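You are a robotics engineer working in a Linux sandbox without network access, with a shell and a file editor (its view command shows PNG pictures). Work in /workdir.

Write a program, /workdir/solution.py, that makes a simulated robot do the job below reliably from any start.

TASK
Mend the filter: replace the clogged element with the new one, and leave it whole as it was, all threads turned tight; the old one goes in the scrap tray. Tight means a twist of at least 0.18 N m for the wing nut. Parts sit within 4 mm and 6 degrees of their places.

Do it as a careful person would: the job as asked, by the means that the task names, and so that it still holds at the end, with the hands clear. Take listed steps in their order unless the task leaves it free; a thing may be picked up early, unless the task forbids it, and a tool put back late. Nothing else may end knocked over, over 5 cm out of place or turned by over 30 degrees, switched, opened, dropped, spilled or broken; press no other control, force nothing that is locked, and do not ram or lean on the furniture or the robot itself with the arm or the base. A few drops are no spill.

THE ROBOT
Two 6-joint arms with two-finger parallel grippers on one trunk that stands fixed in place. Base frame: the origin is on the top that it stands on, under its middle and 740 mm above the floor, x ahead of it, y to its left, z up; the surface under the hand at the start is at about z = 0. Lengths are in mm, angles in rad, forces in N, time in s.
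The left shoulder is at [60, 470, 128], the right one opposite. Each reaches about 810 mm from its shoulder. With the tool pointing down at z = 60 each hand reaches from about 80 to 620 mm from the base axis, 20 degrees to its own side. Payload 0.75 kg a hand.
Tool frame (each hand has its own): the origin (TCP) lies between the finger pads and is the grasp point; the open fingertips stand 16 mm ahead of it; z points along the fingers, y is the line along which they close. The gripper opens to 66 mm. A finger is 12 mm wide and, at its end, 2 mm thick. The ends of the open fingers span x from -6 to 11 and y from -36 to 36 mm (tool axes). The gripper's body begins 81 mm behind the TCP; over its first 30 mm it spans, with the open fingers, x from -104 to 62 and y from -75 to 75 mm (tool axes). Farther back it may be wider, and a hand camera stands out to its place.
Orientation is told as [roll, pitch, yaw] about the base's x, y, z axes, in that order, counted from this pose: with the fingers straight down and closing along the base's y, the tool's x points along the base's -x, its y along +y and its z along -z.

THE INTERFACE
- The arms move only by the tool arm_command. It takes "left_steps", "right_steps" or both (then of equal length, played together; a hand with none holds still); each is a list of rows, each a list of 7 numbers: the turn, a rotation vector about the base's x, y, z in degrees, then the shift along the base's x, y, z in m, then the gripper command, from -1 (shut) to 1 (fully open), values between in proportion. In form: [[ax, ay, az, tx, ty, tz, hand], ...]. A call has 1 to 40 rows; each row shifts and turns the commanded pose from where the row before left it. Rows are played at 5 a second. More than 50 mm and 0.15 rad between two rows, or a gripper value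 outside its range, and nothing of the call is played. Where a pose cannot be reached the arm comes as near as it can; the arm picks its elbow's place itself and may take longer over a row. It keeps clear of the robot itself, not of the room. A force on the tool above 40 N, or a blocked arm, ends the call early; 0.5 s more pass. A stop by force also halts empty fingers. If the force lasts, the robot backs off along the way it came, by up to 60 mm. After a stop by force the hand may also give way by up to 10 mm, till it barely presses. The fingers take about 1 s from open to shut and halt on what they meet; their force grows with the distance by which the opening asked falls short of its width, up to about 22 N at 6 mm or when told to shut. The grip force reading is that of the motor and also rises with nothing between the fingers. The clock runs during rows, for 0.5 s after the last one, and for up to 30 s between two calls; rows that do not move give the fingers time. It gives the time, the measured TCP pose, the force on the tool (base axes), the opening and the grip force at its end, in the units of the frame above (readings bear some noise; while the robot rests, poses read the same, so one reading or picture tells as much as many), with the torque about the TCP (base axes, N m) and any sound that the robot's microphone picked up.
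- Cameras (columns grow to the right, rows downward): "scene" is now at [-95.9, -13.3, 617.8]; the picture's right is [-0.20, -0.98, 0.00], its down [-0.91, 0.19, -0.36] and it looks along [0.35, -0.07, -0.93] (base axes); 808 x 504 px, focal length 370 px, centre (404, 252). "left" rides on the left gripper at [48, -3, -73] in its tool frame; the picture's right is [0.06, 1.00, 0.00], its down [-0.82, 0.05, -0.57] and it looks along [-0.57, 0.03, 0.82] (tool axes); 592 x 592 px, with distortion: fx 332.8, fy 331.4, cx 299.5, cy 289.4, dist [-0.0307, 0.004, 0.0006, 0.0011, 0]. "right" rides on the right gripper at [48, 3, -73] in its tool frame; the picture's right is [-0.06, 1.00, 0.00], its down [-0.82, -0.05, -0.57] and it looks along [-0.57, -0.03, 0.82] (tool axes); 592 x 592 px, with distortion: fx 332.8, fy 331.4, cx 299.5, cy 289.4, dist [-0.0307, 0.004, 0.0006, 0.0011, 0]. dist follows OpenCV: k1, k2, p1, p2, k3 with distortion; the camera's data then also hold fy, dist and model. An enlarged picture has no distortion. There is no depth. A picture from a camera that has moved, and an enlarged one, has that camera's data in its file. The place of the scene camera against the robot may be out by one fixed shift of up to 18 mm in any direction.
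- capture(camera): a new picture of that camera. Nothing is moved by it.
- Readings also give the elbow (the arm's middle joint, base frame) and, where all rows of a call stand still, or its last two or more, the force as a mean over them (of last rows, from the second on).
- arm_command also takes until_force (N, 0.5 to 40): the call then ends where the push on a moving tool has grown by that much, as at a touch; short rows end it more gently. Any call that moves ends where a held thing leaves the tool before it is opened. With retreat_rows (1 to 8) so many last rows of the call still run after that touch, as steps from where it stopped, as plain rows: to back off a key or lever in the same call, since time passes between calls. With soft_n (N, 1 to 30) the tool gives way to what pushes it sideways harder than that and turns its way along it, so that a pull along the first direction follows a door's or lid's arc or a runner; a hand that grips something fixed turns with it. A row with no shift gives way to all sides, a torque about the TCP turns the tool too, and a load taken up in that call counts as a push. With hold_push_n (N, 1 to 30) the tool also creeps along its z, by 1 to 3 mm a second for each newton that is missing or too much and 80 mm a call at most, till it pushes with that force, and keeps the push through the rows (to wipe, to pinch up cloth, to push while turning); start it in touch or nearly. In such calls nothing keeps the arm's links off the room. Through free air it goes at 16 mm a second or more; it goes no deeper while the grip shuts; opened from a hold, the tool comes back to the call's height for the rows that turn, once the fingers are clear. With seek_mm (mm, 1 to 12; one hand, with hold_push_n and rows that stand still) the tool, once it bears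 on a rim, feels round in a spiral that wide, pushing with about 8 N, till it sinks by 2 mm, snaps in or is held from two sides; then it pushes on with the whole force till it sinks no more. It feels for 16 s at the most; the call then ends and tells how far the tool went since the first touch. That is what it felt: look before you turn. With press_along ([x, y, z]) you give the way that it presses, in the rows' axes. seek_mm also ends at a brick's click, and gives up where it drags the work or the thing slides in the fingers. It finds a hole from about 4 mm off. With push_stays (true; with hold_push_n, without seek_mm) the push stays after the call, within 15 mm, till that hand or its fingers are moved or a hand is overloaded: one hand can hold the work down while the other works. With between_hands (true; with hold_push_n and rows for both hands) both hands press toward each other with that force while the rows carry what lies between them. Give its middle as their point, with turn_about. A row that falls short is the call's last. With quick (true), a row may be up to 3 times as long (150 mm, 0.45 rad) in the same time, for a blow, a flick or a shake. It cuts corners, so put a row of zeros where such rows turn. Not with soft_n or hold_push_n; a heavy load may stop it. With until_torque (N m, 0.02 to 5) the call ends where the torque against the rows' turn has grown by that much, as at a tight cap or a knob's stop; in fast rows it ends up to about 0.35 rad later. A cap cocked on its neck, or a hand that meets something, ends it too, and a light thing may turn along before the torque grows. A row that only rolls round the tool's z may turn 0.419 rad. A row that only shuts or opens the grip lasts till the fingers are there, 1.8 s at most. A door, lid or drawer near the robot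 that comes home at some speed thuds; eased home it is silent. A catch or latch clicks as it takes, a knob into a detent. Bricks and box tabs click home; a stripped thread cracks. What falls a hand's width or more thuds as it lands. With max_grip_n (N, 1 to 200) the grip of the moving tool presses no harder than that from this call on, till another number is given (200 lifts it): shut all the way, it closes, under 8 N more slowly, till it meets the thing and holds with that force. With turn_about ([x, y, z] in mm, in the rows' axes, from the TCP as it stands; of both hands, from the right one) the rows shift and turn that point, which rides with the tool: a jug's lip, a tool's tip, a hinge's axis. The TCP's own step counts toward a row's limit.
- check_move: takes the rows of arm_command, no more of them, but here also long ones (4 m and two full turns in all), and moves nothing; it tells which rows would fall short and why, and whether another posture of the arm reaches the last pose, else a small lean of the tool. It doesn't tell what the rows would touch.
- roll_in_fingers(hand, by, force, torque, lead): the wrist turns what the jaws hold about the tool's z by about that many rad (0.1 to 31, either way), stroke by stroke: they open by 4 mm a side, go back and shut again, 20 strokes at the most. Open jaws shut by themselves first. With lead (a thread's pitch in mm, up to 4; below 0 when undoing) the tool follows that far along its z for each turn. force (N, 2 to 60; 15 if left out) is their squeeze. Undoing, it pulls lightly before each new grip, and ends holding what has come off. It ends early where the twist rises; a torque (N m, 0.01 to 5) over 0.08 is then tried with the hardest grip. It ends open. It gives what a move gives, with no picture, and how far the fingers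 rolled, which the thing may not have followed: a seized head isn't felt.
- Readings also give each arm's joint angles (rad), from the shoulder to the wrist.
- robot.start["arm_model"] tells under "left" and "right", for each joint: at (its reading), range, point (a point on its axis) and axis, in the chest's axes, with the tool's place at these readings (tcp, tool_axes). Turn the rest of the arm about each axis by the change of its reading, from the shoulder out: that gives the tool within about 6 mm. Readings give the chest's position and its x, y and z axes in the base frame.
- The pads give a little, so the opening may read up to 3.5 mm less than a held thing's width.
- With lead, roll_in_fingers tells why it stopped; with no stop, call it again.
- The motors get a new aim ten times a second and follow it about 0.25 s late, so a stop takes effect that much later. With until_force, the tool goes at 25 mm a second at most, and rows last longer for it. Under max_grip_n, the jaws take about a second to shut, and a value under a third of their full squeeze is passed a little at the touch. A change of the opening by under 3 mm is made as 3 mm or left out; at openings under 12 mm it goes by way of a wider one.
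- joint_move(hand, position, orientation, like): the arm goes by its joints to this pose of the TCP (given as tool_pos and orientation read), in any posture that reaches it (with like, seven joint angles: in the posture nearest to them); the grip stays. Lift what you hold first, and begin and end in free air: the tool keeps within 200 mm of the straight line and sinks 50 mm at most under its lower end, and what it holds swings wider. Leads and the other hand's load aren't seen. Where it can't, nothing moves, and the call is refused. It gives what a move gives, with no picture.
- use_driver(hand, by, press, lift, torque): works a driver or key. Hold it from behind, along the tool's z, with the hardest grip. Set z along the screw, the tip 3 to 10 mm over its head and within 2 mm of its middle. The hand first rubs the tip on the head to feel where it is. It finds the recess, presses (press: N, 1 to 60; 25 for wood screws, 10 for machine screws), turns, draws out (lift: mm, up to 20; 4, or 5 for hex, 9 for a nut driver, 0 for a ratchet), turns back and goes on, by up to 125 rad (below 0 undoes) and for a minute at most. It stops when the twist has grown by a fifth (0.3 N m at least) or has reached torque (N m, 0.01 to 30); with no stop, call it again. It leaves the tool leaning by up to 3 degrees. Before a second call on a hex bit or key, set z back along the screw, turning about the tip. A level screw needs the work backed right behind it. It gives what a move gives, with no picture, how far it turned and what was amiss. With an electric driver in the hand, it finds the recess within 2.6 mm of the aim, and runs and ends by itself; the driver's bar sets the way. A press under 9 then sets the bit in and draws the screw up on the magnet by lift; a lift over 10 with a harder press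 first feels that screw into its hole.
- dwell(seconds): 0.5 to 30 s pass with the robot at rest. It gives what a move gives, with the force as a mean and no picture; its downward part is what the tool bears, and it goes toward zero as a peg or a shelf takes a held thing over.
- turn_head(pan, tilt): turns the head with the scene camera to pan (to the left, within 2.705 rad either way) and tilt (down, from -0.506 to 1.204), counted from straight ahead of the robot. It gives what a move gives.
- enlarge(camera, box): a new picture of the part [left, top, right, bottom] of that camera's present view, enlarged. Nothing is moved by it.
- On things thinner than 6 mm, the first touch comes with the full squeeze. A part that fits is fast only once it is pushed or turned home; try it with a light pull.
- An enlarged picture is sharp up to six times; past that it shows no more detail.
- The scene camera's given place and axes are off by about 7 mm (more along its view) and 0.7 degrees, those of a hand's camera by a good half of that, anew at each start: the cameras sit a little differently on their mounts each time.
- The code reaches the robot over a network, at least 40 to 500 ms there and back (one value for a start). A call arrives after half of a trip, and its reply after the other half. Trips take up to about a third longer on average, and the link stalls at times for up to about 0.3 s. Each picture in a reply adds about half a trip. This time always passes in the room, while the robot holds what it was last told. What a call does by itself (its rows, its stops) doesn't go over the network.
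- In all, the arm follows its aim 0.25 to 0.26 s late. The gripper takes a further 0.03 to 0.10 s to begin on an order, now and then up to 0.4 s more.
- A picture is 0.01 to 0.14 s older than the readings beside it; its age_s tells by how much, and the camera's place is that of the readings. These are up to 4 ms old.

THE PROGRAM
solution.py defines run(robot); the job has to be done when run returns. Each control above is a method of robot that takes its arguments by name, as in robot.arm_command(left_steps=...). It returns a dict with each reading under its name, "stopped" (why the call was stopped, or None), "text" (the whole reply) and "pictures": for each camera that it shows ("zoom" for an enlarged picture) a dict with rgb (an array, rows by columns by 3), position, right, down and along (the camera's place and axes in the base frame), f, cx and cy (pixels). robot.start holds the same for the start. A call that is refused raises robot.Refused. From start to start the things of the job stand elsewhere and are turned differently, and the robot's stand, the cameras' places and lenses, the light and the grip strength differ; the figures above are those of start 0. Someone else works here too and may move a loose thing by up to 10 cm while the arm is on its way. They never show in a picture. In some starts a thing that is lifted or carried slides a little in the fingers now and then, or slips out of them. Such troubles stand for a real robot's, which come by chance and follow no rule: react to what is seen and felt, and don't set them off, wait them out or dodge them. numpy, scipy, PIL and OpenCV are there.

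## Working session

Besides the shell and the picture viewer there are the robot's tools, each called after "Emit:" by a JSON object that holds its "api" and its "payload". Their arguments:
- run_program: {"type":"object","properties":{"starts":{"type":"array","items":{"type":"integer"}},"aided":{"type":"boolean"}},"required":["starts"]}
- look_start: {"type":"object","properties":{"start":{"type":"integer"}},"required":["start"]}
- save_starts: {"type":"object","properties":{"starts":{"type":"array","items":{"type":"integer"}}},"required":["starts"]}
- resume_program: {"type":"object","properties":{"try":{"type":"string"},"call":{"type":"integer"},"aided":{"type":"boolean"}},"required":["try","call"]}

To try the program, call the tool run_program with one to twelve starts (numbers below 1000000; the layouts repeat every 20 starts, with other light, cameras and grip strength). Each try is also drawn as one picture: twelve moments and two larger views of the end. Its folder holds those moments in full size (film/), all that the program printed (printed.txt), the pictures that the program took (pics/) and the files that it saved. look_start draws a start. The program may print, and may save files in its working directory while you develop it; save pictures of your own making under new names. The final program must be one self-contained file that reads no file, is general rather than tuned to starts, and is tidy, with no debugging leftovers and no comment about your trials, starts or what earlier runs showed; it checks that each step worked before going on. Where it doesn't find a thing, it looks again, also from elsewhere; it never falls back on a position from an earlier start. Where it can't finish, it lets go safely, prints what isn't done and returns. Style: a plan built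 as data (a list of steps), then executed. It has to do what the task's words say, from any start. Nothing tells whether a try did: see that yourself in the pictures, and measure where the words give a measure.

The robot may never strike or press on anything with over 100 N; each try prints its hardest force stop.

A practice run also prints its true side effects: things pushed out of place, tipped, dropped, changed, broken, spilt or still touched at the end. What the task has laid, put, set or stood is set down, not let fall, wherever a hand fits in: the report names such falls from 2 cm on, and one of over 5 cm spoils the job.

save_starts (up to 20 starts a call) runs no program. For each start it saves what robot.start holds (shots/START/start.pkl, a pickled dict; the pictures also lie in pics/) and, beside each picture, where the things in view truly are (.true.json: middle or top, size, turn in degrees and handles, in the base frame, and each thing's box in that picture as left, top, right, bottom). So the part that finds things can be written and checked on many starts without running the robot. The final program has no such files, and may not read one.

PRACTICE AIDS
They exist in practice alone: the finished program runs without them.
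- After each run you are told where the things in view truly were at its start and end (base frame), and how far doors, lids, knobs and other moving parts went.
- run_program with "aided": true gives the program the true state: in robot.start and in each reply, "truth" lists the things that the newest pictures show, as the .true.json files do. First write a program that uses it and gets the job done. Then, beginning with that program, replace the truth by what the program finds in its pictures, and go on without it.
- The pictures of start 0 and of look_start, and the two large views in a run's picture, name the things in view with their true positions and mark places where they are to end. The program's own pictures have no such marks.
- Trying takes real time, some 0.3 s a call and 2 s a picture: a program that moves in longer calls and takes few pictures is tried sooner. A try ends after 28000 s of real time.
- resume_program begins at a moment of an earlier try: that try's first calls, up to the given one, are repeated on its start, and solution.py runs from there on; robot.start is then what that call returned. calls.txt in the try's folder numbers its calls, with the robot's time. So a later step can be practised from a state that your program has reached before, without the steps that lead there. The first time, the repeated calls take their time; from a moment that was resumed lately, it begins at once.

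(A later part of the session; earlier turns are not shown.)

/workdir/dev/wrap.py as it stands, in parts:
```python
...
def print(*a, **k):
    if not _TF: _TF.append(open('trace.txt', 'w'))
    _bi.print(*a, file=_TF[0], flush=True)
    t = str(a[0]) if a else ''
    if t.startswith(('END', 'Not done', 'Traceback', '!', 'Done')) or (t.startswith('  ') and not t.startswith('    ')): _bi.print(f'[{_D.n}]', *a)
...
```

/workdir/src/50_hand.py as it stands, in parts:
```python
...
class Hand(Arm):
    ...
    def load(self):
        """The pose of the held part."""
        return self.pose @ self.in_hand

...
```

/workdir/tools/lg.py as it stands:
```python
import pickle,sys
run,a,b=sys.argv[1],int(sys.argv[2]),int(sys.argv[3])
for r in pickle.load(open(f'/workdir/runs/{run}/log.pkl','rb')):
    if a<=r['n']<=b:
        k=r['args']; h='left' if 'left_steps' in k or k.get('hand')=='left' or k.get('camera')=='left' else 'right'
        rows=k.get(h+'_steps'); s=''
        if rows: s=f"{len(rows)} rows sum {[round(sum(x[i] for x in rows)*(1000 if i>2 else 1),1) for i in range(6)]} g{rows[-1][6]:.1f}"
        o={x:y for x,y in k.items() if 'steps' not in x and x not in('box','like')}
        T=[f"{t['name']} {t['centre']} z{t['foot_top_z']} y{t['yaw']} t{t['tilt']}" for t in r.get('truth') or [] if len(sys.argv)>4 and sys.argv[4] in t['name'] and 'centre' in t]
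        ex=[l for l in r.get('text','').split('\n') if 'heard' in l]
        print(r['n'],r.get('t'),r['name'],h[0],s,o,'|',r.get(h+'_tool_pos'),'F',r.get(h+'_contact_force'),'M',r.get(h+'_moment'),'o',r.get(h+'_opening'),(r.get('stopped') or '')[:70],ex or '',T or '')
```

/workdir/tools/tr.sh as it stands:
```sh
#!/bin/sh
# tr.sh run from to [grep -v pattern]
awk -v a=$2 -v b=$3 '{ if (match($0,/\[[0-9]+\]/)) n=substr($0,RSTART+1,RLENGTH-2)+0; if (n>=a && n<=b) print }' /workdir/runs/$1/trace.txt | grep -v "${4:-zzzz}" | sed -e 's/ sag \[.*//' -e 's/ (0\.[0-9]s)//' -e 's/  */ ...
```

```bash
cd /workdir && python3 tools/lg.py 022_start7 498 504 cover | cut -c1-420; W=190 sh tools/tr.sh 022_start7 531 560 "opening\|see_load" | head -40; ls runs/022_start7/dbg | grep -E "^0(453|526|531|54)"
```

```text
498 None enlarge r  {'camera': 'right'} | None F None M None o None   ['filter cover [215.0, -11.0, 132.0] z[72.0, 191.0] y-74.0 t38']
499 734.7 arm_command r 33 rows sum [13.2, 91.0, -117.3, 276.4, -318.9, 36.3] g-1.0 {} | [-45.4, 139.0, 119.9] F [4.3, -11.1, -1.9] M [0.08, 0.03, -0.04] o 43.7   ['filter cover [215.0, -11.0, 132.0] z[72.0, 191.0] y-74.0 t38']
500 736.1 arm_command r 28 rows sum [-10.1, 92.2, -76.8, 92.2, -259.3, -19.7] g-1.0 {} | [-45.8, 139.2, 120.0] F [3.0, -11.3, -1.8] M [0.08, -0.02, 0.0] o 43.7   ['filter cover [215.0, -11.0, 132.0] z[72.0, 191.0] y-74.0 t38']
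501 737.4 arm_command r 29 rows sum [1.4, 91.3, -93.5, 175.9, -300.7, -19.9] g-1.0 {} | [-45.8, 139.3, 120.1] F [3.6, -10.6, -1.5] M [0.05, 0.02, -0.06] o 43.7   ['filter cover [215.0, -11.0, 132.0] z[72.0, 191.0] y-74.0 t38']
502 746.2 arm_command r 39 rows sum [108.4, 38.7, -173.2, 226.5, -394.2, -20.8] g-1.0 {} | [180.3, -252.1, 107.8] F [-0.7, 0.5, 2.6] M [-0.1, 0.0, -0.03] o 42.6   ['filter cover [215.0, -11.0, 132.0] z[72.0, 191.0] y-74.0 t38']
503 747.0 joint_move r  {'hand': 'right', 'position': [179.24038242948703, -245.37307980332673, 115.93496733940259], 'orientation': [0.09457467124560366, -0.8273005348339753, -0.04421988204396267]} | [180.1, -250.7, 109.4] F [0.3, -0.3, -2.8] M [-0.01, -0.05, -0.05] o 42.6   ['filter cover [215.0, -11.0, 132.0] z[72.0, 191.0] y-74.0 t38']
504 None enlarge r  {'camera': 'right'} | None F None M None o None   ['filter cover [215.0, -11.0, 132.0] z[72.0, 191.0] y-74.0 t38']
 [531] 786s pin share 0.72 moved [-0.6 -0. 0.1] at [210.2 3.2 0.1] tilt [-0.5 -0.1] yaw 0 
 [535] 790s settle miss [-0.7 0.9 2.1] r at [209.2 2.2 182. ] yaw 76 J6 -0.05 o 16.6 F [-1.1 4.3 15.9] M [-0.05, 0.09, 0.02] load [209.6 4.2 166.1] [-0. -0.5] off [12.8 -0.9 -1.9]
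 [536] 790s pin share 0.72 moved [-0.1 0. 0.7] at [210.2 3.2 0.7] tilt [-0. -0.] yaw 0 
 [540] 795s settle miss [-0.7 0.6 1.4] r at [209.2 1.7 181.5] yaw 76 J6 -0.05 o 16.6 F [-0.4 5.5 14.7] M [0.06, 0.21, 0.05] load [209.6 3.9 165.4] [-0.1 -0.6] off [12.9 -0.9 -2.6]
 [541] 795s pin share 0.71 moved [-0.2 0.3 0.2] at [210.2 3.3 0.2] tilt [-0.1 0.1] yaw 0 
 [542] 796s ease_to False miss [-0.2 -0.1 17.2] r at [209.7 1.1 181.2] yaw 75 J6 -0.05 o 16.6 F [-1.3 -0.2 15.2] M [0.02, 0.17, 0.06] load [210.2 3.3 165.2] [-0.4 -0.8] off [13.4 -1.3 -2.8]
 [543] STOP None | ['the right tool went since the first touch: [-0.4, -1.3, -1.1]'] [195.9, 1.0, 182.8] [1.0, 8.0, 10.1] [0.22, -0.02, -0.05]
 [544] 814s ease_to False miss [-0.6 -1.9 15.8] r at [209.3 -0.7 179.8] yaw 76 J6 -0.06 o 16.6 F [-1.4 4.4 20.2] M [-0.12, 0.14, 0.06] load [209.7 1.3 163.8] [-0.2 -0.3] off [13.4 -1.3 -2.8]
 [545] STOP None | ['the right tool went since the first touch: [2.0, 2.1, -0.1]'] [198.0, 2.8, 182.3] [-4.1, -9.2, 11.6] [-0.11, 0.22, 0.11]
 [546] 832s ease_to False miss [ 1.8 0.3 16. ] r at [211.7 1.5 180. ] yaw 75 J6 -0.04 o 16.6 F [-1.9 3.5 17. ] M [-0.21, 0.14, -0.13] load [212.2 3.7 164. ] [-0.3 -0.9] off [13.4 -1.3 -2.8]
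 [547] STOP None | ['the right tool went since the first touch: [-1.7, -2.2, -0.4]'] [196.6, 0.5, 182.3] [-2.9, -7.4, 5.4] [0.01, 0.11, 0.12]
 the wing nut does not go down over the stud
 landing {'onward': True} (array([ -20., -140., 0.]), 0, 135)
 [549] 855s cross miss [ 6. -1.7 -9.5] r at [ -12.4 -143. 89.5] yaw 135 J6 -0.52 o 16.6 F [-1.3 -1.1 0.4] M [0.01, 0.01, -0.1] load [ -13.8 -142.1 73.4] [-0.2 1.3] off [13.4 -1.3 -2.8]
 [552] 858s settle miss [ 0.7 -0.2 -1.2] r at [ -19.1 -139.9 31.8] yaw 135 J6 -0.52 o 16.6 F [-1.9 4.8 -1.9] M [0.06, -0.01, -0.08] load [ -19.5 -140.1 19.6] [ 0.9 -0.1] off [13.4 -1.3 -2.8]
 [553] STOP row 9 (right hand): UF | [] [-32.1, -139.9, 16.5] [-0.6, 0.1, 1.5] [0.05, -0.09, -0.07]
 [554] STOP row 3 (right hand): UF | [] [-32.1, -139.9, 16.5] [0.1, -0.3, 2.3] [0.01, -0.12, -0.02]
 [554] 862s touch_down True r at [ -18.7 -141.2 13.7] yaw 135 J6 -0.52 o 16.6 F [ 0.1 -0.3 2.3] M [0.01, -0.12, -0.02] load [ -19.1 -141.6 1.5] [0.9 0.5] off [13.4 -1.3 -2.8]
 [558] 866s sight wing nut share 0.82 moved [-1.3 1.6 -1.4] at [ -20.4 -139.7 -1.3] tilt [ 1.6 -0.5] yaw 46 TRUE[558] [-27.0, -144.0] z[0.0, 24.0] yaw135.0 tilt0
 route wing nut [ -19.9 -139.8 0. ] tilt 0 yaw 46 [210.3 3.2 144. ] ('right', 0, 136)
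 [559] 870s cross miss [ 2. -0.7 -3.2] r at [ -17.9 -140.5 75.3] yaw 135 J6 -0.54 o 65.9 F [0.3 1. 2.3] M [-0.06, -0.02, 0.03] off [13.4 -1.3 -1.4]
 [560] 870s sight wing nut share 0.83 moved [-0.1 0.3 0.6] at [ -20.4 -139.4 0.6] tilt [ 1.6 -0.3] yaw 46 TRUE[560] [-27.0, -144.0] z[0.0, 24.0] yaw135.0 tilt0
0453_319_pin.jpg
0453_320_sight.jpg
0526_346_pin.jpg
0526_347_see_load.jpg
0526_348_see_load.jpg
0531_349_pin.jpg
0531_350_see_load.jpg
0531_351_see_load.jpg
0541_355_pin.jpg
0541_356_see_load.jpg
0541_357_see_load.jpg
```

```bash
cd /workdir && python3 tools/lg.py 022_start7 454 484 cover | cut -c1-330 | grep -v enlarge | head -30; python3 - <<'E'
import pickle
L=pickle.load(open('/workdir/runs/022_start7/log.pkl','rb'))
for i in (498,499,500,501):
    e=L[i] if i<len(L) else None
    print(i, [ (k,(v if k in('text','stopped') else '')) for k,v in (e.items() if isinstance(e,dict) else enumerate(e))][:30] if isinstance(e,dict) else str(e)[:1500])
E
```

```text
454 663.0 arm_command l 22 rows sum [-31.8, -37.5, 45.0, -85.7, 70.6, -109.2] g1.0 {} | [119.6, 80.4, 84.4] F [-0.6, -1.1, 3.0] M [0.1, 0.05, -0.01] o 65.7   ['filter cover [200.0, 0.0, 110.0] z[76.0, 144.0] y-68.0 t0']
456 666.2 arm_command l 8 rows sum [-0.3, -0.4, 1.4, 47.5, -26.8, -21.1] g1.0 {} | [166.2, 57.1, 60.5] F [-0.2, 5.1, 2.4] M [0.02, 0.04, 0.06] o 65.7   ['filter cover [200.0, 0.0, 110.0] z[76.0, 144.0] y-68.0 t0']
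457 667.2 arm_command l 2 rows sum [1.2, -0.0, 0.0, 1.2, 6.2, -6.3] g1.0 {} | [167.3, 59.0, 58.0] F [0.1, -0.7, 1.3] M [0.08, 0.01, 0.05] o 65.7   ['filter cover [200.0, 0.0, 110.0] z[76.0, 144.0] y-68.0 t0']
459 668.7 arm_command l 2 rows sum [0.0, 0.0, 0.0, 0.0, 0.0, 0.0] g0.5 {} | [167.4, 61.1, 56.6] F [0.3, 2.9, 0.7] M [-0.08, 0.01, -0.02] o 47.7   ['filter cover [200.0, 0.0, 110.0] z[76.0, 144.0] y-68.0 t0']
460 670.1 arm_command l 4 rows sum [-0.4, 0.2, 0.2, 0.7, -1.7, -24.0] g0.5 {} | [167.0, 59.3, 33.2] F [-0.9, 0.3, 3.3] M [0.09, -0.03, 0.0] o 47.7   ['filter cover [200.0, 0.0, 110.0] z[76.0, 144.0] y-68.0 t0']
461 671.1 arm_command l 2 rows sum [-0.5, -0.3, -0.7, 0.6, -6.6, 4.2] g0.5 {} | [168.4, 55.9, 34.9] F [0.0, 5.3, 0.7] M [-0.06, -0.02, -0.02] o 47.7   ['filter cover [200.0, 0.0, 110.0] z[76.0, 144.0] y-68.0 t0']
462 672.2 arm_command l 2 rows sum [0.6, 0.2, 0.8, 0.4, 6.9, -4.9] g0.5 {} | [168.7, 58.2, 31.9] F [0.3, -0.3, 1.9] M [0.04, 0.04, -0.02] o 47.7   ['filter cover [200.0, 0.0, 110.0] z[76.0, 144.0] y-68.0 t0']
463 673.2 arm_command l 2 rows sum [-2.0, -0.1, -0.7, -0.3, -8.5, 15.7] g0.5 {} | [169.0, 56.1, 34.8] F [-0.7, 0.3, -3.7] M [-0.08, 0.12, 0.01] o 47.7   ['filter cover [200.0, 0.0, 110.0] z[76.0, 144.0] y-68.0 t0']
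465 674.4 arm_command l 2 rows sum [2.6, 0.0, -0.0, -0.0, 7.9, -16.5] g0.5 {} | [169.7, 58.4, 30.2] F [0.0, 1.4, 1.6] M [-0.08, 0.06, -0.01] o 47.7   ['filter cover [200.0, 0.0, 110.0] z[76.0, 144.0] y-68.0 t0']
466 675.4 arm_command l 2 rows sum [-2.4, 0.2, -0.5, -5.0, -8.5, 15.4] g0.5 {} | [169.4, 55.7, 34.0] F [0.8, -0.3, -3.9] M [-0.04, -0.03, 0.0] o 47.7   ['filter cover [200.0, 0.0, 110.0] z[76.0, 144.0] y-68.0 t0']
467 676.5 arm_command l 2 rows sum [2.0, 0.0, 0.6, -0.0, 8.5, -15.6] g0.5 {} | [169.2, 58.7, 31.2] F [1.0, -0.8, 3.6] M [0.09, 0.0, -0.01] o 47.7   ['filter cover [200.0, 0.0, 110.0] z[76.0, 144.0] y-68.0 t0']
468 677.5 arm_command l 2 rows sum [-0.5, -0.3, -0.6, -0.6, -6.6, 5.2] g0.5 {} | [169.4, 55.4, 32.6] F [1.4, 4.8, -0.1] M [-0.11, 0.06, -0.05] o 47.7   ['filter cover [200.0, 0.0, 110.0] z[76.0, 144.0] y-68.0 t0']
469 678.7 arm_command l 3 rows sum [0.7, 0.0, 0.0, 0.1, 4.3, -8.8] g0.5 {} | [168.9, 55.7, 27.7] F [0.2, -0.7, 2.9] M [0.05, 0.0, 0.04] o 47.7   ['filter cover [200.0, 0.0, 110.0] z[76.0, 144.0] y-68.0 t0']
470 680.5 arm_command l 2 rows sum [0.0, 0.0, 0.0, 0.0, 0.0, 0.0] g-1.0 {} | [168.8, 55.6, 27.6] F [0.5, 0.7, 3.7] M [-0.06, 0.05, -0.02] o 41.4   ['filter cover [200.0, 0.0, 110.0] z[76.0, 144.0] y-68.0 t0']
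471 682.4 arm_command l 6 rows sum [-1.8, 0.0, -0.5, -0.5, -5.9, 44.0] g-1.0 {} | [167.1, 54.9, 58.5] F [-0.1, 0.4, -4.8] M [-0.08, 0.01, -0.01] o 41.4   ['filter cover [200.0, 0.0, 110.0] z[76.0, 144.0] y-68.0 t0']
473 690.6 arm_command l 33 rows sum [-6.3, 39.3, -106.8, -207.4, 103.1, 32.0] g-1.0 {} | [-38.3, 151.6, 107.1] F [0.7, -0.8, 3.2] M [0.05, 0.01, 0.0] o 41.2   ['filter cover [215.0, -11.0, 132.0] z[72.0, 191.0] y-74.0 t38']
475 692.8 arm_command l 6 rows sum [0.1, 0.0, -0.0, 0.1, -0.6, -66.6] g-1.0 {} | [-38.0, 149.7, 39.4] F [0.8, -0.6, 4.0] M [0.04, 0.03, -0.04] o 40.9   ['filter cover [215.0, -11.0, 132.0] z[72.0, 191.0] y-74.0 t38']
476 695.4 arm_command l 12 rows sum [-0.0, -0.0, -0.0, -0.1, 0.8, -28.0] g-1.0 {'until_force': 6} | [-37.7, 149.4, 20.5] F [-0.6, -2.4, -0.4] M [0.03, 0.11, 0.01] o 40.9 stopped in row 10 (left hand): the force on the tool changed by as muc  ['filter cover [215.0, -11.0, 132.0] z[72.0, 191.0] y-74.0 t38']
477 696.6 arm_command l 5 rows sum [-0.1, -0.1, -0.3, -3.7, 1.4, -12.5] g-1.0 {'until_force': 6} | [-38.5, 148.5, 20.7] F [-0.8, -1.2, -0.9] M [0.01, 0.08, -0.01] o 40.9 stopped in row 2 (left hand): the force on the tool changed by as much  ['filter cover [215.0, -11.0, 132.0] z[72.0, 191.0] y-74.0 t38']
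478 698.0 arm_command l 2 rows sum [0.0, 0.0, 0.0, 0.0, 0.0, 0.0] g1.0 {} | [-35.0, 147.9, 21.2] F [1.1, -1.4, -0.9] M [-0.06, 0.02, 0.0] o 65.7   ['filter cover [215.0, -11.0, 132.0] z[72.0, 191.0] y-74.0 t38']
479 699.6 arm_command l 5 rows sum [-1.7, 0.4, 1.1, 20.9, 14.6, 32.5] g1.0 {} | [-20.5, 163.3, 52.0] F [-1.3, -4.9, -3.2] M [-0.06, -0.09, 0.01] o 65.9   ['filter cover [215.0, -11.0, 132.0] z[72.0, 191.0] y-74.0 t38']
480 700.5 joint_move l  {'hand': 'left', 'position': [-20.851640018995994, 160.28947075237767, 58.76162250068887], 'orientation': [0.06726939592315895, -0.7589121426437168, -2.397558146025661]} | [-20.4, 163.3, 52.8] F [1.3, -4.7, -1.2] M [0.03, 0.05, -0.05] o 65.9   ['filter cover [215.0, -11.0, 132.0] z[72.0, 191.0] y-74.0 t38
481 706.9 arm_command l 29 rows sum [52.3, -0.4, 83.7, 230.3, 271.8, 295.0] g1.0 {} | [208.0, 430.5, 350.8] F [-2.4, -1.0, -4.8] M [-0.04, 0.02, -0.1] o 65.9   ['filter cover [215.0, -11.0, 132.0] z[72.0, 191.0] y-74.0 t38']
482 715.8 arm_command r 40 rows sum [-40.0, -43.5, 167.0, -264.0, 568.8, -284.7] g1.0 {} | [-61.9, 129.0, 69.3] F [-0.1, -1.4, 3.1] M [-0.05, -0.04, 0.02] o 65.9   ['filter cover [215.0, -11.0, 132.0] z[72.0, 191.0] y-74.0 t38']
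484 718.3 arm_command r 4 rows sum [-0.1, -0.2, 3.2, -10.5, -5.1, -31.8] g1.0 {} | [-66.3, 127.1, 39.7] F [-1.0, 2.1, 2.1] M [-0.13, -0.04, -0.01] o 65.9   ['filter cover [215.0, -11.0, 132.0] z[72.0, 191.0] y-74.0 t38']
498 [('stopped', None), ('text', "t: 734.7\nleft_tool_pos: [209.0, 431.1, 352.4]\nleft_orientation: [0.005, 0.021, -0.792]\nleft_contact_force: [0.5, 1.0, -0.2]\nleft_moment: [-0.01, -0.02, -0.05]\nleft_opening: 65.9\nleft_gripper_force: 0.1\nleft_joint angles: [0.276, -0.56, 0.0, 1.653, -0.017, 2.066, -0.525]\nleft_elbow: [-45.0, 500.0, 414.0]\nright_tool_pos: [-45.4, 139.0, 119.9]\nright_orientation: [-0.068, 0.675, -2.466]\nright_contact_force: [4.3, -11.1, -1.9]\nright_moment: [0.08, 0.03, -0.04]\nright_opening: 43.7\nright_gripper_force: 32.4\nright_joint angles: [1.927, 0.796, 0.0, 0.845, -0.646, 1.251, -1.785]\nright_elbow: [-28.9, -229.9, 296.0]\nright hand out of reach, approached as far as the arm can: row 5 (row 5: the arm would meet the robot's body; short by 4.0 mm and 0.035 rad)\nright joints allow a turn about the tool's z of: [4.363, -0.873]\nchest position: [-0.1, -0.0, 128.0]\nchest axes: [[1.0, 0.0, 0.0], [0.0, 1.0, 0.0], [0.0, 0.0, 1.0]]\nhead pan, tilt: [0.0, 0.998]"), ('t', ''), ('left_tool_pos', ''), ('left_orientation', ''), ('left_contact_force', ''), ('left_moment', ''), ('left_opening', ''), ('left_gripper_force', ''), ('left_joint angles', ''), ('left_elbow', ''), ('right_tool_pos', ''), ('right_orientation', ''), ('right_contact_force', ''), ('right_moment', ''), ('right_opening', ''), ('right_gripper_force', ''), ('right_joint angles', ''), ('right_elbow', ''), ('right hand out of reach, approached as far as the arm can', ''), ("right joints allow a turn about the tool's z of", ''), ('chest position', ''), ('chest axes', ''),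 ('head pan, tilt', ''), ('truth', ''), ('n', ''), ('name', ''), ('args', '')]
499 [('stopped', None), ('text', "t: 736.1\nleft_tool_pos: [209.0, 431.1, 352.5]\nleft_orientation: [0.005, 0.021, -0.79]\nleft_contact_force: [-0.7, -0.1, -0.3]\nleft_moment: [-0.02, -0.04, -0.07]\nleft_opening: 65.9\nleft_gripper_force: 0.0\nleft_joint angles: [0.276, -0.56, 0.0, 1.653, -0.017, 2.066, -0.525]\nleft_elbow: [-45.0, 500.0, 414.0]\nright_tool_pos: [-45.8, 139.2, 120.0]\nright_orientation: [-0.07, 0.674, -2.468]\nright_contact_force: [3.0, -11.3, -1.8]\nright_moment: [0.08, -0.02, 0.0]\nright_opening: 43.7\nright_gripper_force: 33.5\nright_joint angles: [1.927, 0.798, 0.0, 0.84, -0.642, 1.255, -1.787]\nright_elbow: [-29.3, -230.0, 295.0]\nright hand out of reach, approached as far as the arm can: row 2 (row 2: the arm would meet the robot's body; short by 28.0 mm and 0.087 rad)\nright joints allow a turn about the tool's z of: [4.363, -0.873]\nchest position: [-0.1, -0.0, 128.0]\nchest axes: [[1.0, 0.0, 0.0], [0.0, 1.0, 0.0], [0.0, 0.0, 1.0]]\nhead pan, tilt: [0.0, 0.998]"), ('t', ''), ('left_tool_pos', ''), ('left_orientation', ''), ('left_contact_force', ''), ('left_moment', ''), ('left_opening', ''), ('left_gripper_force', ''), ('left_joint angles', ''), ('left_elbow', ''), ('right_tool_pos', ''), ('right_orientation', ''), ('right_contact_force', ''), ('right_moment', ''), ('right_opening', ''), ('right_gripper_force', ''), ('right_joint angles', ''), ('right_elbow', ''), ('right hand out of reach, approached as far as the arm can', ''), ("right joints allow a turn about the tool's z of", ''), ('chest position', ''), ('chest axes', ''), ('head pan, tilt', ''), ('truth', ''), ('n', ''), ('name', ''), ('args', '')]
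500 [('stopped', None), ('text', "t: 737.4\nleft_tool_pos: [209.0, 431.2, 352.5]\nleft_orientation: [0.005, 0.021, -0.79]\nleft_contact_force: [-0.8, 0.2, -0.7]\nleft_moment: [0.01, 0.0, -0.06]\nleft_opening: 65.9\nleft_gripper_force: 0.1\nleft_joint angles: [0.276, -0.56, 0.0, 1.653, -0.017, 2.066, -0.525]\nleft_elbow: [-45.0, 500.0, 414.0]\nright_tool_pos: [-45.8, 139.3, 120.1]\nright_orientation: [-0.07, 0.674, -2.468]\nright_contact_force: [3.6, -10.6, -1.5]\nright_moment: [0.05, 0.02, -0.06]\nright_opening: 43.7\nright_gripper_force: 33.0\nright_joint angles: [1.927, 0.798, 0.0, 0.838, -0.642, 1.255, -1.787]\nright_elbow: [-29.3, -230.0, 295.0]\nright hand out of reach, approached as far as the arm can: row 2 (row 2: the arm would meet the robot's body; short by 12.0 mm and 0.087 rad)\nright joints allow a turn about the tool's z of: [4.363, -0.873]\nchest position: [-0.1, -0.0, 128.0]\nchest axes: [[1.0, 0.0, 0.0], [0.0, 1.0, 0.0], [0.0, 0.0, 1.0]]\nhead pan, tilt: [0.0, 0.998]"), ('t', ''), ('left_tool_pos', ''), ('left_orientation', ''), ('left_contact_force', ''), ('left_moment', ''), ('left_opening', ''), ('left_gripper_force', ''), ('left_joint angles', ''), ('left_elbow', ''), ('right_tool_pos', ''), ('right_orientation', ''), ('right_contact_force', ''), ('right_moment', ''), ('right_opening', ''), ('right_gripper_force', ''), ('right_joint angles', ''), ('right_elbow', ''), ('right hand out of reach, approached as far as the arm can', ''), ("right joints allow a turn about the tool's z of", ''), ('chest position', ''), ('chest axes', ''), ('head pan, tilt', ''), ('truth', ''), ('n', ''), ('name', ''), ('args', '')]
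501 [('stopped', None), ('text', "t: 746.2\nleft_tool_pos: [209.1, 431.2, 352.5]\nleft_orientation: [0.005, 0.021, -0.79]\nleft_contact_force: [-1.3, -0.5, -0.7]\nleft_moment: [-0.02, -0.01, -0.06]\nleft_opening: 65.9\nleft_gripper_force: 0.0\nleft_joint angles: [0.276, -0.56, 0.0, 1.651, -0.017, 2.066, -0.524]\nleft_elbow: [-45.0, 500.0, 414.0]\nright_tool_pos: [180.3, -252.1, 107.8]\nright_orientation: [0.04, -0.824, -0.01]\nright_contact_force: [-0.7, 0.5, 2.6]\nright_moment: [-0.1, 0.0, -0.03]\nright_opening: 42.6\nright_gripper_force: 29.7\nright_joint angles: [1.693, -0.258, 0.0, 2.513, -0.915, 1.176, 2.187]\nright_elbow: [62.0, -489.0, 433.0]\nright joints allow a turn about the tool's z of: [0.873, -5.236]\nchest position: [-0.1, -0.0, 128.0]\nchest axes: [[1.0, 0.0, 0.0], [0.0, 1.0, 0.0], [0.0, 0.0, 1.0]]\nhead pan, tilt: [0.0, 0.998]"), ('t', ''), ('left_tool_pos', ''), ('left_orientation', ''), ('left_contact_force', ''), ('left_moment', ''), ('left_opening', ''), ('left_gripper_force', ''), ('left_joint angles', ''), ('left_elbow', ''), ('right_tool_pos', ''), ('right_orientation', ''), ('right_contact_force', ''), ('right_moment', ''), ('right_opening', ''), ('right_gripper_force', ''), ('right_joint angles', ''), ('right_elbow', ''), ("right joints allow a turn about the tool's z of", ''), ('chest position', ''), ('chest axes', ''), ('head pan, tilt', ''), ('truth', ''), ('n', ''), ('name', ''), ('args', '')]
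```

```bash
cd /workdir && W=230 sh tools/tr.sh 022_start24 495 532 "pin share" | head -60
```

```text
 [496] 723s settle miss [-0.9 1.4 2.4] r at [209.5 -67.3 19.4] yaw -145 J6 -2.27 o 50.9 F [-6.3 -7.6 21.6] M [0.24, 0.44, 0.17] off [-16.6 14. -5.3]
 [498] 726s opening r at [203.7 -56.9 18.7] yaw -144 J6 -2.26 o 13.1 F [-5.8 1.5 14.7] M [0.33, 0.18, 0.05] off [-16.6 14. -5.3]
 [500] 728s see_load wing nut share 0.04 moved [-4.1 6.3 -2.2] at [-15.9 6.3 -0.6] tilt 42 yaw -169 TRUE[500] [229.0, -92.0] z[20.0, 41.0] yaw96.0 tilt86
 [500] 728s see_load wing nut share 0.18 moved [9.1 2.9 4.5] at [-4.1 2.8 7.6] tilt 53 yaw -171 TRUE[500] [229.0, -92.0] z[20.0, 41.0] yaw96.0 tilt86
 landing {'onward': True} (array([ 140., -160., 0.]), -14, 120)
 [501] 735s cross miss [ 5.1 -1.9 -7.8] r at [ 145.6 -162.8 95.4] yaw 120 J6 -0.62 o 11.5 F [0.9 0.7 2.1] M [-0.06, 0.03, 0.03] load [ 140.1 -153.2 91. ] [ 23.6 -41.4] off [-16.6 14. -5.3]
 [502] 735s see_load wing nut share 0.04 moved [8.2 3.9 4.5] at [-3.6 3.8 6.1] tilt 42 yaw -168 TRUE[502] [134.0, -177.0] z[72.0, 93.0] yaw2.0 tilt84
 [502] 735s see_load wing nut share 0.09 moved [-1.1 8.9 0.9] at [-10.8 9. 0.9] tilt 30 yaw -168 TRUE[502] [134.0, -177.0] z[72.0, 93.0] yaw2.0 tilt84
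 landing {'onward': True} (array([ 60., -100., 0.]), -14, 60)
 [503] 740s cross miss [ 5.5 1.1 -6.1] r at [ 65. -99.8 97.1] yaw 60 J6 0.47 o 11.5 F [0.9 0.6 2. ] M [-0.07, -0.03, 0.03] load [ 70.5 -90.2 92.7] [-23.9 -41.1] off [-16.6 14. -5.3]
 [504] 740s see_load wing nut share 0.03 moved [7.8 1. 3.7] at [-4. 0.7 5.3] tilt 42 yaw -167 TRUE[504] [61.0, -100.0] z[75.0, 97.0] yaw-58.0 tilt86
 [504] 740s see_load wing nut share 0.05 moved [5.5 6.7 2.8] at [-4.1 6.7 2.8] tilt [28.3 -0. ] yaw -167 TRUE[504] [61.0, -100.0] z[75.0, 97.0] yaw-58.0 tilt86
 [505] 742s settle miss [ 2.9 0.7 -2.5] r at [ 62.4 -100.2 34.7] yaw 59 J6 0.48 o 11.5 F [0.7 0.7 1.5] M [-0.06, 0.02, 0.08] load [ 68. -90.7 30.3] [-24.2 -40.8] off [-16.6 14. -5.3]
 [506] STOP row 8 (right hand): UF | [] [78.5, -113.8, 24.9] [0.4, 1.9, -1.2] [0.12, 0.0, 0.01]
 [507] STOP row 3 (right hand): UF | [] [78.9, -114.7, 25.1] [-0.9, -1.5, -1.1] [0.09, -0.01, -0.08]
 [507] 746s touch_down True r at [ 62.3 -100.7 19.8] yaw 59 J6 0.48 o 11.2 F [-0.9 -1.5 -1.1] M [0.09, -0.01, -0.08] load [ 67.9 -91.2 15.4] [-24.2 -41. ] off [-16.6 14. -5.3]
 [508] 747s opening r at [ 62.1 -102.2 20.6] yaw 60 J6 0.47 o 65.9 F [-0.5 -3.8 0.3] M [0.08, 0.01, -0.03] load [ 67.7 -92.7 16.1] [-23.9 -41.4] off [-16.6 14. -5.3]
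 [511] 750s sight wing nut share 0.76 moved [-5.7 12.2 -0.4] at [ 67.1 -81.3 11.2] tilt 108 yaw -144 TRUE[511] [61.0, -100.0] z[0.0, 18.0] yaw-58.0 tilt90
 route wing nut [ 65.8 -81.6 13.8] tilt 119 yaw -144 None ('right', -44, -144)
 [512] 757s cross miss [-1.2 -0.2 -1.1] r at [ 43.4 -97.2 75.5] yaw -144 J6 -1.15 o 65.9 F [0.4 1.3 1.9] M [-0.14, -0.07, -0.02] off [-16.6 14. -5.7]
 [513] 757s sight wing nut share 0.63 moved [-11.5 18.1 13.3] at [ 55. -63.7 26. ] tilt 113 yaw -144 TRUE[513] [61.0, -100.0] z[0.0, 18.0] yaw-58.0 tilt90
 [513] 757s sight wing nut share 0.16 moved [-0.8 5.7 -4.1] at [ 56.5 -82. -4.1] tilt [-0.1 -0.1] yaw -6 TRUE[513] [61.0, -100.0] z[0.0, 18.0] yaw-58.0 tilt90
 [513] 757s sight wing nut share 0.61 moved [-11. 18.8 10.5] at [ 56. -62. 19.] tilt 88 yaw -144 TRUE[513] [61.0, -100.0] z[0.0, 18.0] yaw-58.0 tilt90
 [513] 757s sight wing nut share 0.64 moved [-11.5 18. 13.4] at [ 55. -63.7 26.1] tilt 113 yaw -144 TRUE[513] [61.0, -100.0] z[0.0, 18.0] yaw-58.0 tilt90
 [514] 759s settle miss [-0.1 -0. -0.5] r at [ 32.7 -79. 47.2] yaw -144 J6 -1.12 o 65.9 F [ 1.9 -3.4 1.5] M [-0.05, -0.04, -0.01] off [-16.6 14. -19.4]
 [515] 759s sight wing nut share 0.66 moved [ 0.6 0. -3. ] at [ 55.1 -63.5 9.9] tilt 114 yaw -145 TRUE[515] [61.0, -100.0] z[0.0, 18.0] yaw-58.0 tilt90
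 [516] 761s settle miss [-0.3 -0. -0.4] r at [ 32.8 -78.8 18.3] yaw -145 J6 -1.01 o 65.9 F [-1. 1.3 3.3] M [-0.08, -0.09, -0.03] off [-16.6 14. -16.7]
 [517] 761s sight wing nut share 0.65 moved [-0.7 -1. -1.4] at [ 53.8 -64.8 12.7] tilt 121 yaw -145 TRUE[517] [61.0, -100.0] z[0.0, 18.0] yaw-58.0 tilt90
 [519] 763s settle miss [ 0.1 -0.2 0.1] r at [ 32.7 -80. 18.8] yaw -145 J6 -1.01 o 65.9 F [-0.3 1.4 1.8] M [-0.03, -0.03, -0.1] off [-16.6 14. -15.2]
 [521] 766s opening r at [ 32.7 -79.9 14.4] yaw -145 J6 -1.00 o 43.5 F [ 0.1 -2.1 3.6] M [-0.05, 0.07, 0.08] off [-16.6 14. -15.2]
 [523] 768s see_load wing nut share 0.50 moved [-0.4 -0.1 1.1] at [18.1 0.2 19.6] tilt 105 yaw 2 TRUE[523] [60.0, -97.0] z[32.0, 50.0] yaw-58.0 tilt90
 [523] 768s see_load wing nut share 0.63 moved [-0.6 -0.2 2. ] at [16.9 0.1 22.8] tilt 117 yaw 1 TRUE[523] [60.0, -97.0] z[32.0, 50.0] yaw-58.0 tilt90
 landing {'onward': True} (array([ 220., -240., 0.]), 54, 105)
 [524] 775s cross miss [-0.8 -0.6 -0.3] r at [ 221.8 -250.8 108.3] yaw 105 J6 -2.08 o 43.5 F [-0.1 0.4 2.3] M [-0.04, 0.09, 0.05] load [ 219.6 -242.7 81.2] [-1.6 9.6] off [-16.6 14. -15.2]
 [525] 775s see_load wing nut share 0.53 moved [ 0.1 0. -1.2] at [17.1 0.1 21.6] tilt 117 yaw 1 TRUE[525] [247.0, -255.0] z[103.0, 130.0] yaw-175.0 tilt5
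 [525] 775s see_load wing nut share 0.56 moved [-0.3 -0.2 0. ] at [18.3 0. 17.9] tilt 102 yaw 1 TRUE[525] [247.0, -255.0] z[103.0, 130.0] yaw-175.0 tilt5
 [526] 777s settle miss [ 0.5 -0.3 -0.4] r at [ 223.1 -250.5 42.2] yaw 106 J6 -2.38 o 43.5 F [ 1. -1. 2.4] M [0.0, 0.1, 0.04] load [ 221. -242.4 15. ] [-1.9 9.6] off [-16.6 14. -15.2]
 [527] 780s touch_down False r at [ 223.5 -250.4 14.7] yaw 105 J6 -2.52 o 43.5 F [1.1 0.9 2. ] M [0.03, 0.11, 0.01] load [ 221.2 -242.2 -12.4] [-1.4 9.3] off [-16.6 14. -15.2]
 the wing nut did not come down on its place
 landing {'onward': True} (array([ 60., -180., 0.]), 54, 135)
 [528] 784s cross miss [ 0. -0.6 -0.2] r at [ 67.3 -188.1 108.4] yaw 135 J6 -2.02 o 43.5 F [1.3 0.1 2.8] M [-0.09, 0.05, 0.03] load [ 61.3 -182.2 81.3] [-5.9 7.7] off [-16.6 14. -15.2]
 [529] 784s see_load wing nut share 0.54 moved [ 0.7 -0. -2. ] at [17.6 0. 20.8] tilt 117 yaw 1 TRUE[529] [83.0, -187.0] z[102.0, 129.0] yaw-146.0 tilt5
 [529] 784s see_load wing nut share 0.58 moved [-0.2 -0.2 0. ] at [17.1 -0. 21.4] tilt 120 yaw 1 TRUE[529] [83.0, -187.0] z[102.0, 129.0] yaw-146.0 tilt5
 [530] 786s settle miss [0.4 0.5 0.1] r at [ 67.7 -187.1 42.7] yaw 135 J6 -2.37 o 43.5 F [0.6 0.8 3.6] M [-0.05, 0.07, 0.08] load [ 61.5 -181.1 15.6] [-5.6 7.4] off [-16.6 14. -15.2]
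 [531] 790s touch_down False r at [ 67.2 -186.5 15.9] yaw 135 J6 -2.53 o 43.5 F [2.5 0.2 2.3] M [-0.03, 0.11, 0.01] load [ 61.1 -180.5 -11.2] [-5.5 7.6] off [-16.6 14. -15.2]
 the wing nut did not come down on its place
 landing {'onward': True} (array([ 120., -240., 0.]), 54, 135)
 [532] 794s cross miss [0.4 0.4 1.1] r at [ 127.7 -247.1 109.7] yaw 135 J6 -2.21 o 43.5 F [0. 0.9 1.8] M [-0.06, 0.03, 0.02] load [ 121.7 -241.2 82.6] [-5.9 7.7] off [-16.6 14. -15.2]
```

```bash
cd /workdir && cat runs/022_start2/printed.txt | head -50; W=230 sh tools/tr.sh 022_start2 640 675 "pin share" | head -50
```

```text
[123] ! DROP wing nut from [161.4  79.3 184.1]
[125]   the wing nut has slipped out of the fingers
[251] ! DROP cover from [ 61.  215.2 216.2]
[253]   the cover has slipped out of the fingers
[357] ! DROP spring from [182.2 182.4 189.2]
[359]   the spring has slipped out of the fingers
[402]   the new element has slipped out of the fingers
[512]   the hand met something on its way
[518]   the hand met something on its way
[524]   the hand met something on its way
[536]   the spring is not where it was
[669]   the spring did not come down on its place
[673]   the spring did not come down on its place
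[677]   the spring did not come down on its place
[681]   the spring did not come down on its place
[685]   the spring did not come down on its place
[689]   the spring did not come down on its place
[689] Not done: put the spring back; put the cover back; put the wing nut on; tighten the wing nut; take the hands clear
[693]   the spring did not come down on its place
[697]   the spring did not come down on its place
[701]   the spring did not come down on its place
[705]   the spring did not come down on its place
[709]   the spring did not come down on its place
[713]   the spring did not come down on its place
[717]   the spring did not come down on its place
[727]   the spring is not where it was
[728] END calls 728 sim 1072.2 real 1150 cpu 149
 [641] 863s search_table spring share 0.13 moved [ 7.8 2.6 -2.6] at [ 41.8 -408.7 -2.6] tilt [ 0. -0.1] yaw -0 TRUE[641] [2.0, 137.0] z[-5.0, 34.0] yaw-148.0 tilt90
 [641] 863s search_table spring share 0.17 moved [-10.7 4.9 3.4] at [ 31.2 -408.1 17.3] tilt 90 yaw 168 TRUE[641] [2.0, 137.0] z[-5.0, 34.0] yaw-148.0 tilt90
 [642] 863s search_table spring share 0.09 moved [13.5 2.8 -9.4] at [-62.9 -56.8 -9.4] tilt [ 0. -0.1] yaw -0 TRUE[642] [2.0, 137.0] z[-5.0, 34.0] yaw-148.0 tilt90
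 [642] 863s search_table spring share 0.17 moved [ 25.5 -21.4 -11.7] at [-46.1 -74.6 2.2] tilt 90 yaw -126 TRUE[642] [2.0, 137.0] z[-5.0, 34.0] yaw-148.0 tilt90
 route spring [ 4.1 114.4 14. ] tilt 90 yaw -58 None None
 route spring [ 4.1 114.4 14. ] tilt 90 yaw -58 None ('right', -14, -58)
 [643] 868s cross miss [ 1. -0.4 8.1] r at [ 10.2 106. 106.1] yaw -58 J6 2.61 o 66.0 F [-0.2 6.7 2.4] M [-0.09, -0.03, -0.06] off [ -7. -30.8 -7.1]
 [644] 868s sight spring share 0.41 moved [-13.4 -4.6 -20.9] at [ -9.1 109.9 -7.4] tilt 86 yaw -59 TRUE[644] [2.0, 137.0] z[-5.0, 34.0] yaw-148.0 tilt90
 [644] 868s sight spring share 0.15 moved [-12.6 -8.3 -1.4] at [-4.3 99.3 -1.4] tilt [0.5 0.6] yaw -3 TRUE[644] [2.0, 137.0] z[-5.0, 34.0] yaw-148.0 tilt90
 [644] 868s sight spring share 0.44 moved [-13.3 -4.8 -22.3] at [ -8.9 109.7 -8.8] tilt 86 yaw -60 TRUE[644] [2.0, 137.0] z[-5.0, 34.0] yaw-148.0 tilt90
 [647] 873s settle miss [-1. -1.2 -2.2] r at [ -5.2 100.5 51.8] yaw -59 J6 2.63 o 66.0 F [-0.1 -1.7 -2.8] M [0.02, 0.02, 0.07] off [ -7. -30.8 13.8]
 [648] 873s sight spring share 0.35 moved [-0. 0.9 0.6] at [ -8.7 111. 14.6] tilt 90 yaw -62 TRUE[648] [2.0, 137.0] z[-5.0, 34.0] yaw-148.0 tilt90
 [652] 878s settle miss [ 0.3 -0. 9.1] r at [ -4. 102.6 29.1] yaw -62 J6 2.68 o 64.8 F [ 0.6 -17.3 17.1] M [-0.06, -0.49, -0.53] off [ -7. -30.8 13.2]
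 [653] 878s sight spring share 0.36 moved [ 1.6 -5. -3.9] at [ -7.6 105.6 9.9] tilt 88 yaw -58 TRUE[653] [2.0, 137.0] z[-5.0, 34.0] yaw-148.0 tilt90
 [657] 883s settle miss [ 0.1 3.4 12.2] r at [ -2.5 101. 32.2] yaw -57 J6 2.57 o 64.5 F [ 1.1 -18.5 24.7] M [0.13, -0.61, -0.36] off [ -7. -30.8 17. ]
 [659] 886s opening r at [ 5.4 105.9 31.8] yaw -57 J6 2.56 o 27.1 F [ 2.3 -6.6 16.9] M [0.07, -0.08, -0.02] off [ -7. -30.8 17. ]
 [661] 888s see_load spring share 0.32 moved [ 0.8 -8.5 1.9] at [ 2.5 -8.7 20.7] tilt 106 yaw -1 TRUE[661] [-1.0, 138.0] z[10.0, 39.0] yaw-147.0 tilt89
 [661] 888s see_load spring share 0.42 moved [-0.3 -7.3 4.9] at [ 1.3 -7.1 23.8] tilt 107 yaw 2 TRUE[661] [-1.0, 138.0] z[10.0, 39.0] yaw-147.0 tilt89
 landing {'onward': True} (array([140., -80., 0.]), -14, 105)
 [662] 896s cross miss [ -0.3 -2.6 -15.1] r at [140.1 -84.4 96.6] yaw 105 J6 -0.41 o 27.1 F [0.2 2.1 1.7] M [-0.08, 0.02, -0.05] load [141.6 -90.7 79. ] [-14.8 55.3] off [ -7. -30.8 17. ]
 [663] 896s see_load spring share 0.17 moved [-7.8 -6.1 -2.7] at [-6.2 -6.2 16.2] tilt 107 yaw -0 TRUE[663] [148.0, -64.0] z[62.0, 93.0] yaw14.0 tilt88
 [663] 896s see_load spring share 0.65 moved [-9.8 -2.4 14.7] at [-8.6 -2.8 34.8] tilt 116 yaw -2 TRUE[663] [148.0, -64.0] z[62.0, 93.0] yaw14.0 tilt88
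 landing {'onward': True} (array([240., -80., 0.]), -14, -75)
 [664] 905s cross miss [ -1.8 -2.7 -11.2] r at [238.5 -74.6 118.3] yaw -74 J6 2.31 o 27.1 F [-0.9 0.1 2. ] M [0.02, -0.06, 0.02] load [235.6 -75.8 82.6] [ 18. -52.9] off [ -7. -30.8 17. ]
 [665] 905s see_load spring share 0.64 moved [-2.1 -0.4 3.9] at [-10.6 -3.2 38.6] tilt 116 yaw -3 TRUE[665] [243.0, -38.0] z[86.0, 115.0] yaw-165.0 tilt87
 [665] 905s see_load spring share 0.46 moved [-3.6 -1.8 16.7] at [-2.4 -1.9 36.6] tilt 115 yaw -1 TRUE[665] [243.0, -38.0] z[86.0, 115.0] yaw-165.0 tilt87
 landing {'onward': True} (array([ 80., -140., 0.]), -14, 75)
 [666] 912s cross miss [ 0. -0.5 -6.8] r at [ 75. -148.3 126.9] yaw 75 J6 0.16 o 27.1 F [ 0.3 -1.7 1.4] M [-0.02, -0.03, -0.09] load [ 78.3 -148.5 86.9] [11.3 55. ] off [ -7. -30.8 17. ]
 [667] 912s see_load spring share 0.59 moved [4.9 3.2 4.5] at [-5.7 0. 43.1] tilt 116 yaw -2 TRUE[667] [78.0, -128.0] z[93.0, 124.0] yaw-15.0 tilt88
 [667] 912s see_load spring share 0.53 moved [-6. -4.3 8.9] at [-5. -4.8 29.3] tilt 119 yaw -3 TRUE[667] [78.0, -128.0] z[93.0, 124.0] yaw-15.0 tilt88
 [668] 914s settle miss [-0.4 -0.4 -3.7] r at [ 79.2 -143.3 67.2] yaw 75 J6 0.14 o 27.1 F [0. 0.3 2.8] M [-0.06, 0.02, -0.07] load [ 77.9 -148.3 24.1] [11.5 55. ] off [ -7. -30.8 17. ]
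 [669] 917s touch_down False r at [ 79.6 -143.8 42.1] yaw 75 J6 0.14 o 27.1 F [-0.7 1.4 1.7] M [-0.06, -0.04, -0.08] load [ 78.4 -148.9 -1. ] [11.4 55. ] off [ -7. -30.8 17. ]
 the spring did not come down on its place
 landing {'onward': True} (array([ 0., -160., 0.]), -14, 15)
 [670] 922s cross miss [-1.3 -1.5 -0.5] r at [ -4.1 -162.7 136.4] yaw 15 J6 1.25 o 27.1 F [0.3 0.9 2.1] M [-0.06, -0.08, -0.05] load [ -8.8 -164.1 93.2] [53.3 17.5] off [ -7. -30.8 17. ]
 [671] 922s see_load spring share 0.63 moved [-1.1 -4.4 1.6] at [-6.7 -4.3 44.7] tilt 115 yaw -2 TRUE[671] [-6.0, -136.0] z[104.0, 134.0] yaw-76.0 tilt89
 [671] 922s see_load spring share 0.51 moved [-4.7 -2.2 19. ] at [-3.6 -2.5 39.1] tilt 117 yaw -1 TRUE[671] [-6.0, -136.0] z[104.0, 134.0] yaw-76.0 tilt89
 [672] 924s settle miss [ 0.1 -0.1 -1. ] r at [ -4.4 -157.2 71.7] yaw 15 J6 1.19 o 27.1 F [0.5 0.1 2. ] M [-0.02, -0.04, -0.05] load [ -7.4 -162.5 26.8] [53.7 16.8] off [ -7. -30.8 17. ]
 [673] 927s touch_down False r at [ -4.9 -157.8 44.9] yaw 16 J6 1.16 o 27.1 F [-0.6 0.5 1.8] M [-0.08, -0.01, -0.04] load [ -7.9 -163.1 -0. ] [53.6 17.1] off [ -7. -30.8 17. ]
 the spring did not come down on its place
 landing {'onward': True} (array([ 260., -160., 0.]), -14, 60)
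 [674] 932s cross miss [ 1.3 -1.5 -4. ] r at [ 256. -162.6 134.7] yaw 60 J6 -0.01 o 27.1 F [-1.7 -1.4 1.1] M [0.02, -0.07, -0.06] load [ 257.4 -168.7 89.8] [26.5 49.7] off [ -7. -30.8 17. ]
 [675] 932s see_load spring share 0.59 moved [ 0.3 0.3 -0.1] at [-6.4 -3.9 44.6] tilt 115 yaw -1 TRUE[675] [258.0, -140.0] z[101.0, 132.0] yaw-31.0 tilt88
 [675] 932s see_load spring share 0.44 moved [-5.5 -5. 7.4] at [-4.4 -5.3 27.7] tilt 118 yaw -2 TRUE[675] [258.0, -140.0] z[101.0, 132.0] yaw-31.0 tilt88
```

```bash
cd /workdir && for s in 13 19 6 10 16 25 31 3 14; do echo "== $s"; cat runs/022_start$s/printed.txt | cut -c1-110 | awk '{k=$0; sub(/^\[[0-9]+\]/,"",k); if(k!=p) print; else n++; p=k}' | head -30; done
```

```text
== 13
[136] ! DROP wing nut from [ 392.6 -169.8  198. ]
[138]   the wing nut has slipped out of the fingers
[234] ! DROP cover from [ 160.3 -345.9  124.6]
[236]   the cover has slipped out of the fingers
[276] ! DROP spring from [213.5  45.3 199.3]
[278]   the spring has slipped out of the fingers
[331]   the new element is not where it was
[346] ! DROP new element from [158.3 -81.8 187.4]
[348]   the new element has slipped out of the fingers
[404]   the hand met something on its way
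[453]   the fingers did not shut on the spring
[460]   the spring is not where it was
[471]   the hand met something on its way
[513] Not done: put the spring back; put the cover back; put the wing nut on; tighten the wing nut; take the h
[517]   the hand met something on its way
[555]   the spring did not come down on its place
[576] END calls 576 sim 922.4 real 893 cpu 81
== 19
[146] ! DROP cover from [ 285.9 -153.9  108.1]
[148]   the cover has slipped out of the fingers
[168] ! DROP spring from [106.   31.6 119.6]
[170]   the spring has slipped out of the fingers
[298] ! DROP clogged element from [262.5 175.5 114.2]
[300]   the clogged element has slipped out of the fingers
[470]   the fingers did not shut on the spring
[481]   the hand met something on its way
[498]   the fingers did not shut on the spring
[510]   the hand met something on its way
[529]   the fingers did not shut on the spring
[542]   the hand met something on its way
[593] Not done: put the spring back; put the cover back; put the wing nut on; tighten the wing nut; take the h
[595] END calls 595 sim 863.0 real 773 cpu 69
== 6
[165] ! DROP wing nut from [137.5  52.4 180.4]
[167]   the wing nut has slipped out of the fingers
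[186] ! DROP cover from [204.6   3.4 205.2]
[188]   the cover has slipped out of the fingers
[227] ! DROP spring from [191.6 256.5 110.4]
[229]   the spring has slipped out of the fingers
[267] ! DROP clogged element from [257.  382.9 145.2]
[269]   the clogged element has slipped out of the fingers
[354]   the hand met something on its way
[381]   there is no free place for the clogged element
[391]   the arm does not reach so far
[392]   the hand met something on its way
[408]   the clogged element lies otherwise than thought
[474] ! DROP new element from [ 300.2 -115.9  170.7]
[476]   the new element has slipped out of the fingers
[536]   the spring is not where it was
[618]   the hand met something on its way
[636]   the spring is out of reach
[637]   the hand met something on its way
[641] Not done: put the spring back; put the cover back; put the wing nut on; tighten the wing nut; take the h
[642]   the hand met something on its way
[661] END calls 661 sim 891.0 real 857 cpu 74
== 10
[129] ! DROP wing nut from [ 67.4 -30.9 193.9]
[131]   the wing nut has slipped out of the fingers
[226] ! DROP cover from [ 214.1 -290.6  220.1]
[228]   the cover has slipped out of the fingers
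[275] ! DROP clogged element from [206.6 261.1  90.6]
[277]   the clogged element has slipped out of the fingers
[338]   the clogged element is not where it was
[578]   the hand met something on its way
[593]   the clogged element is out of reach
[680] ! DROP new element from [ 185.3 -115.6  188.5]
[682]   the new element has slipped out of the fingers
[1011] ! twist_home True M 0.59 friction 0.12
[1016] Done: the filter is mended.
[1016] END calls 1016 sim 1367.9 real 1393 cpu 126
== 16
[131] ! DROP wing nut from [ 187.5 -168.6  206.2]
[133]   the wing nut has slipped out of the fingers
[155] ! DROP cover from [ 424.2 -149.8  194.3]
[157]   the cover has slipped out of the fingers
[252] ! DROP spring from [142.8 -96.1  98.2]
[254]   the spring has slipped out of the fingers
[278] ! DROP clogged element from [399.8 124.4 156.1]
[280]   the clogged element has slipped out of the fingers
[290]   the clogged element is out of reach
[338] Not done: put the clogged element in the scrap tray; fit the new element; put the spring back; put the c
[338] END calls 338 sim 444.1 real 500 cpu 51
== 25
[126] ! DROP wing nut from [ 141.6 -215.1  112.2]
[128]   the wing nut has slipped out of the fingers
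[267] ! DROP spring from [207.1 -32.  194.9]
[269]   the spring has slipped out of the fingers
[294] ! DROP clogged element from [318.7 151.9 132.2]
[296]   the clogged element has slipped out of the fingers
[362]   the clogged element is out of reach
[873] Not done: put the clogged element in the scrap tray; fit the new element; put the spring back; put the c
[874] END calls 874 sim 1163.3 real 1233 cpu 151
== 31
[128] ! DROP wing nut from [  40.2 -145.5   96.8]
[130]   the wing nut has slipped out of the fingers
[191] ! DROP clogged element from [155.4 177.2 112.3]
[193]   the clogged element has slipped out of the fingers
[302]   the clogged element is not where it was
[515]   the clogged element is not to be seen
[624]   the clogged element is not where it was
[736]   the clogged element is not to be seen
[955]   the clogged element is not where it was
[1063]   the clogged element is not to be seen
[1188] ! DROP new element from [ 112.  -115.6   95.3]
[1190]   the new element has slipped out of the fingers
[1337]   the wing nut has slipped out of the fingers
[1349]   the wing nut is not where it was
[1486] ! twist_home True M 0.54 friction 0.10
[1491] Done: the filter is mended.
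[1491] END calls 1491 sim 1811.5 real 1892 cpu 221
== 3
[166] ! DROP wing nut from [129.   87.1 188.1]
[168]   the wing nut has slipped out of the fingers
[268] ! DROP spring from [164.3 170.8 213.6]
[270]   the spring has slipped out of the fingers
[455]   the wing nut is not where it was
[577]   the wing nut has slipped out of the fingers
[759] ! twist_home True M 0.53 friction 0.12
[764] Done: the filter is mended.
[764] END calls 764 sim 1183.0 real 1174 cpu 119
== 14
[146] ! DROP wing nut from [ 279.1 -127.7  148.7]
[148]   the wing nut has slipped out of the fingers
[170] ! DROP cover from [ 266.  -219.4  194.8]
[172]   the cover has slipped out of the fingers
[190] ! DROP spring from [ 465.4 -172.6  179.4]
[192]   the spring has slipped out of the fingers
[284]   the spring is not to be seen
[499]   the new element is not where it was
[521] ! DROP new element from [ 413.4 -199.3  185.4]
[523]   the new element has slipped out of the fingers
[574]   the spring is not where it was
[665]   the spring is not to be seen
[1418] Not done: put the spring back; put the cover back; put the wing nut on; tighten the wing nut; take the 
[1419] END calls 1419 sim 1545.5 real 1638 cpu 198
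```

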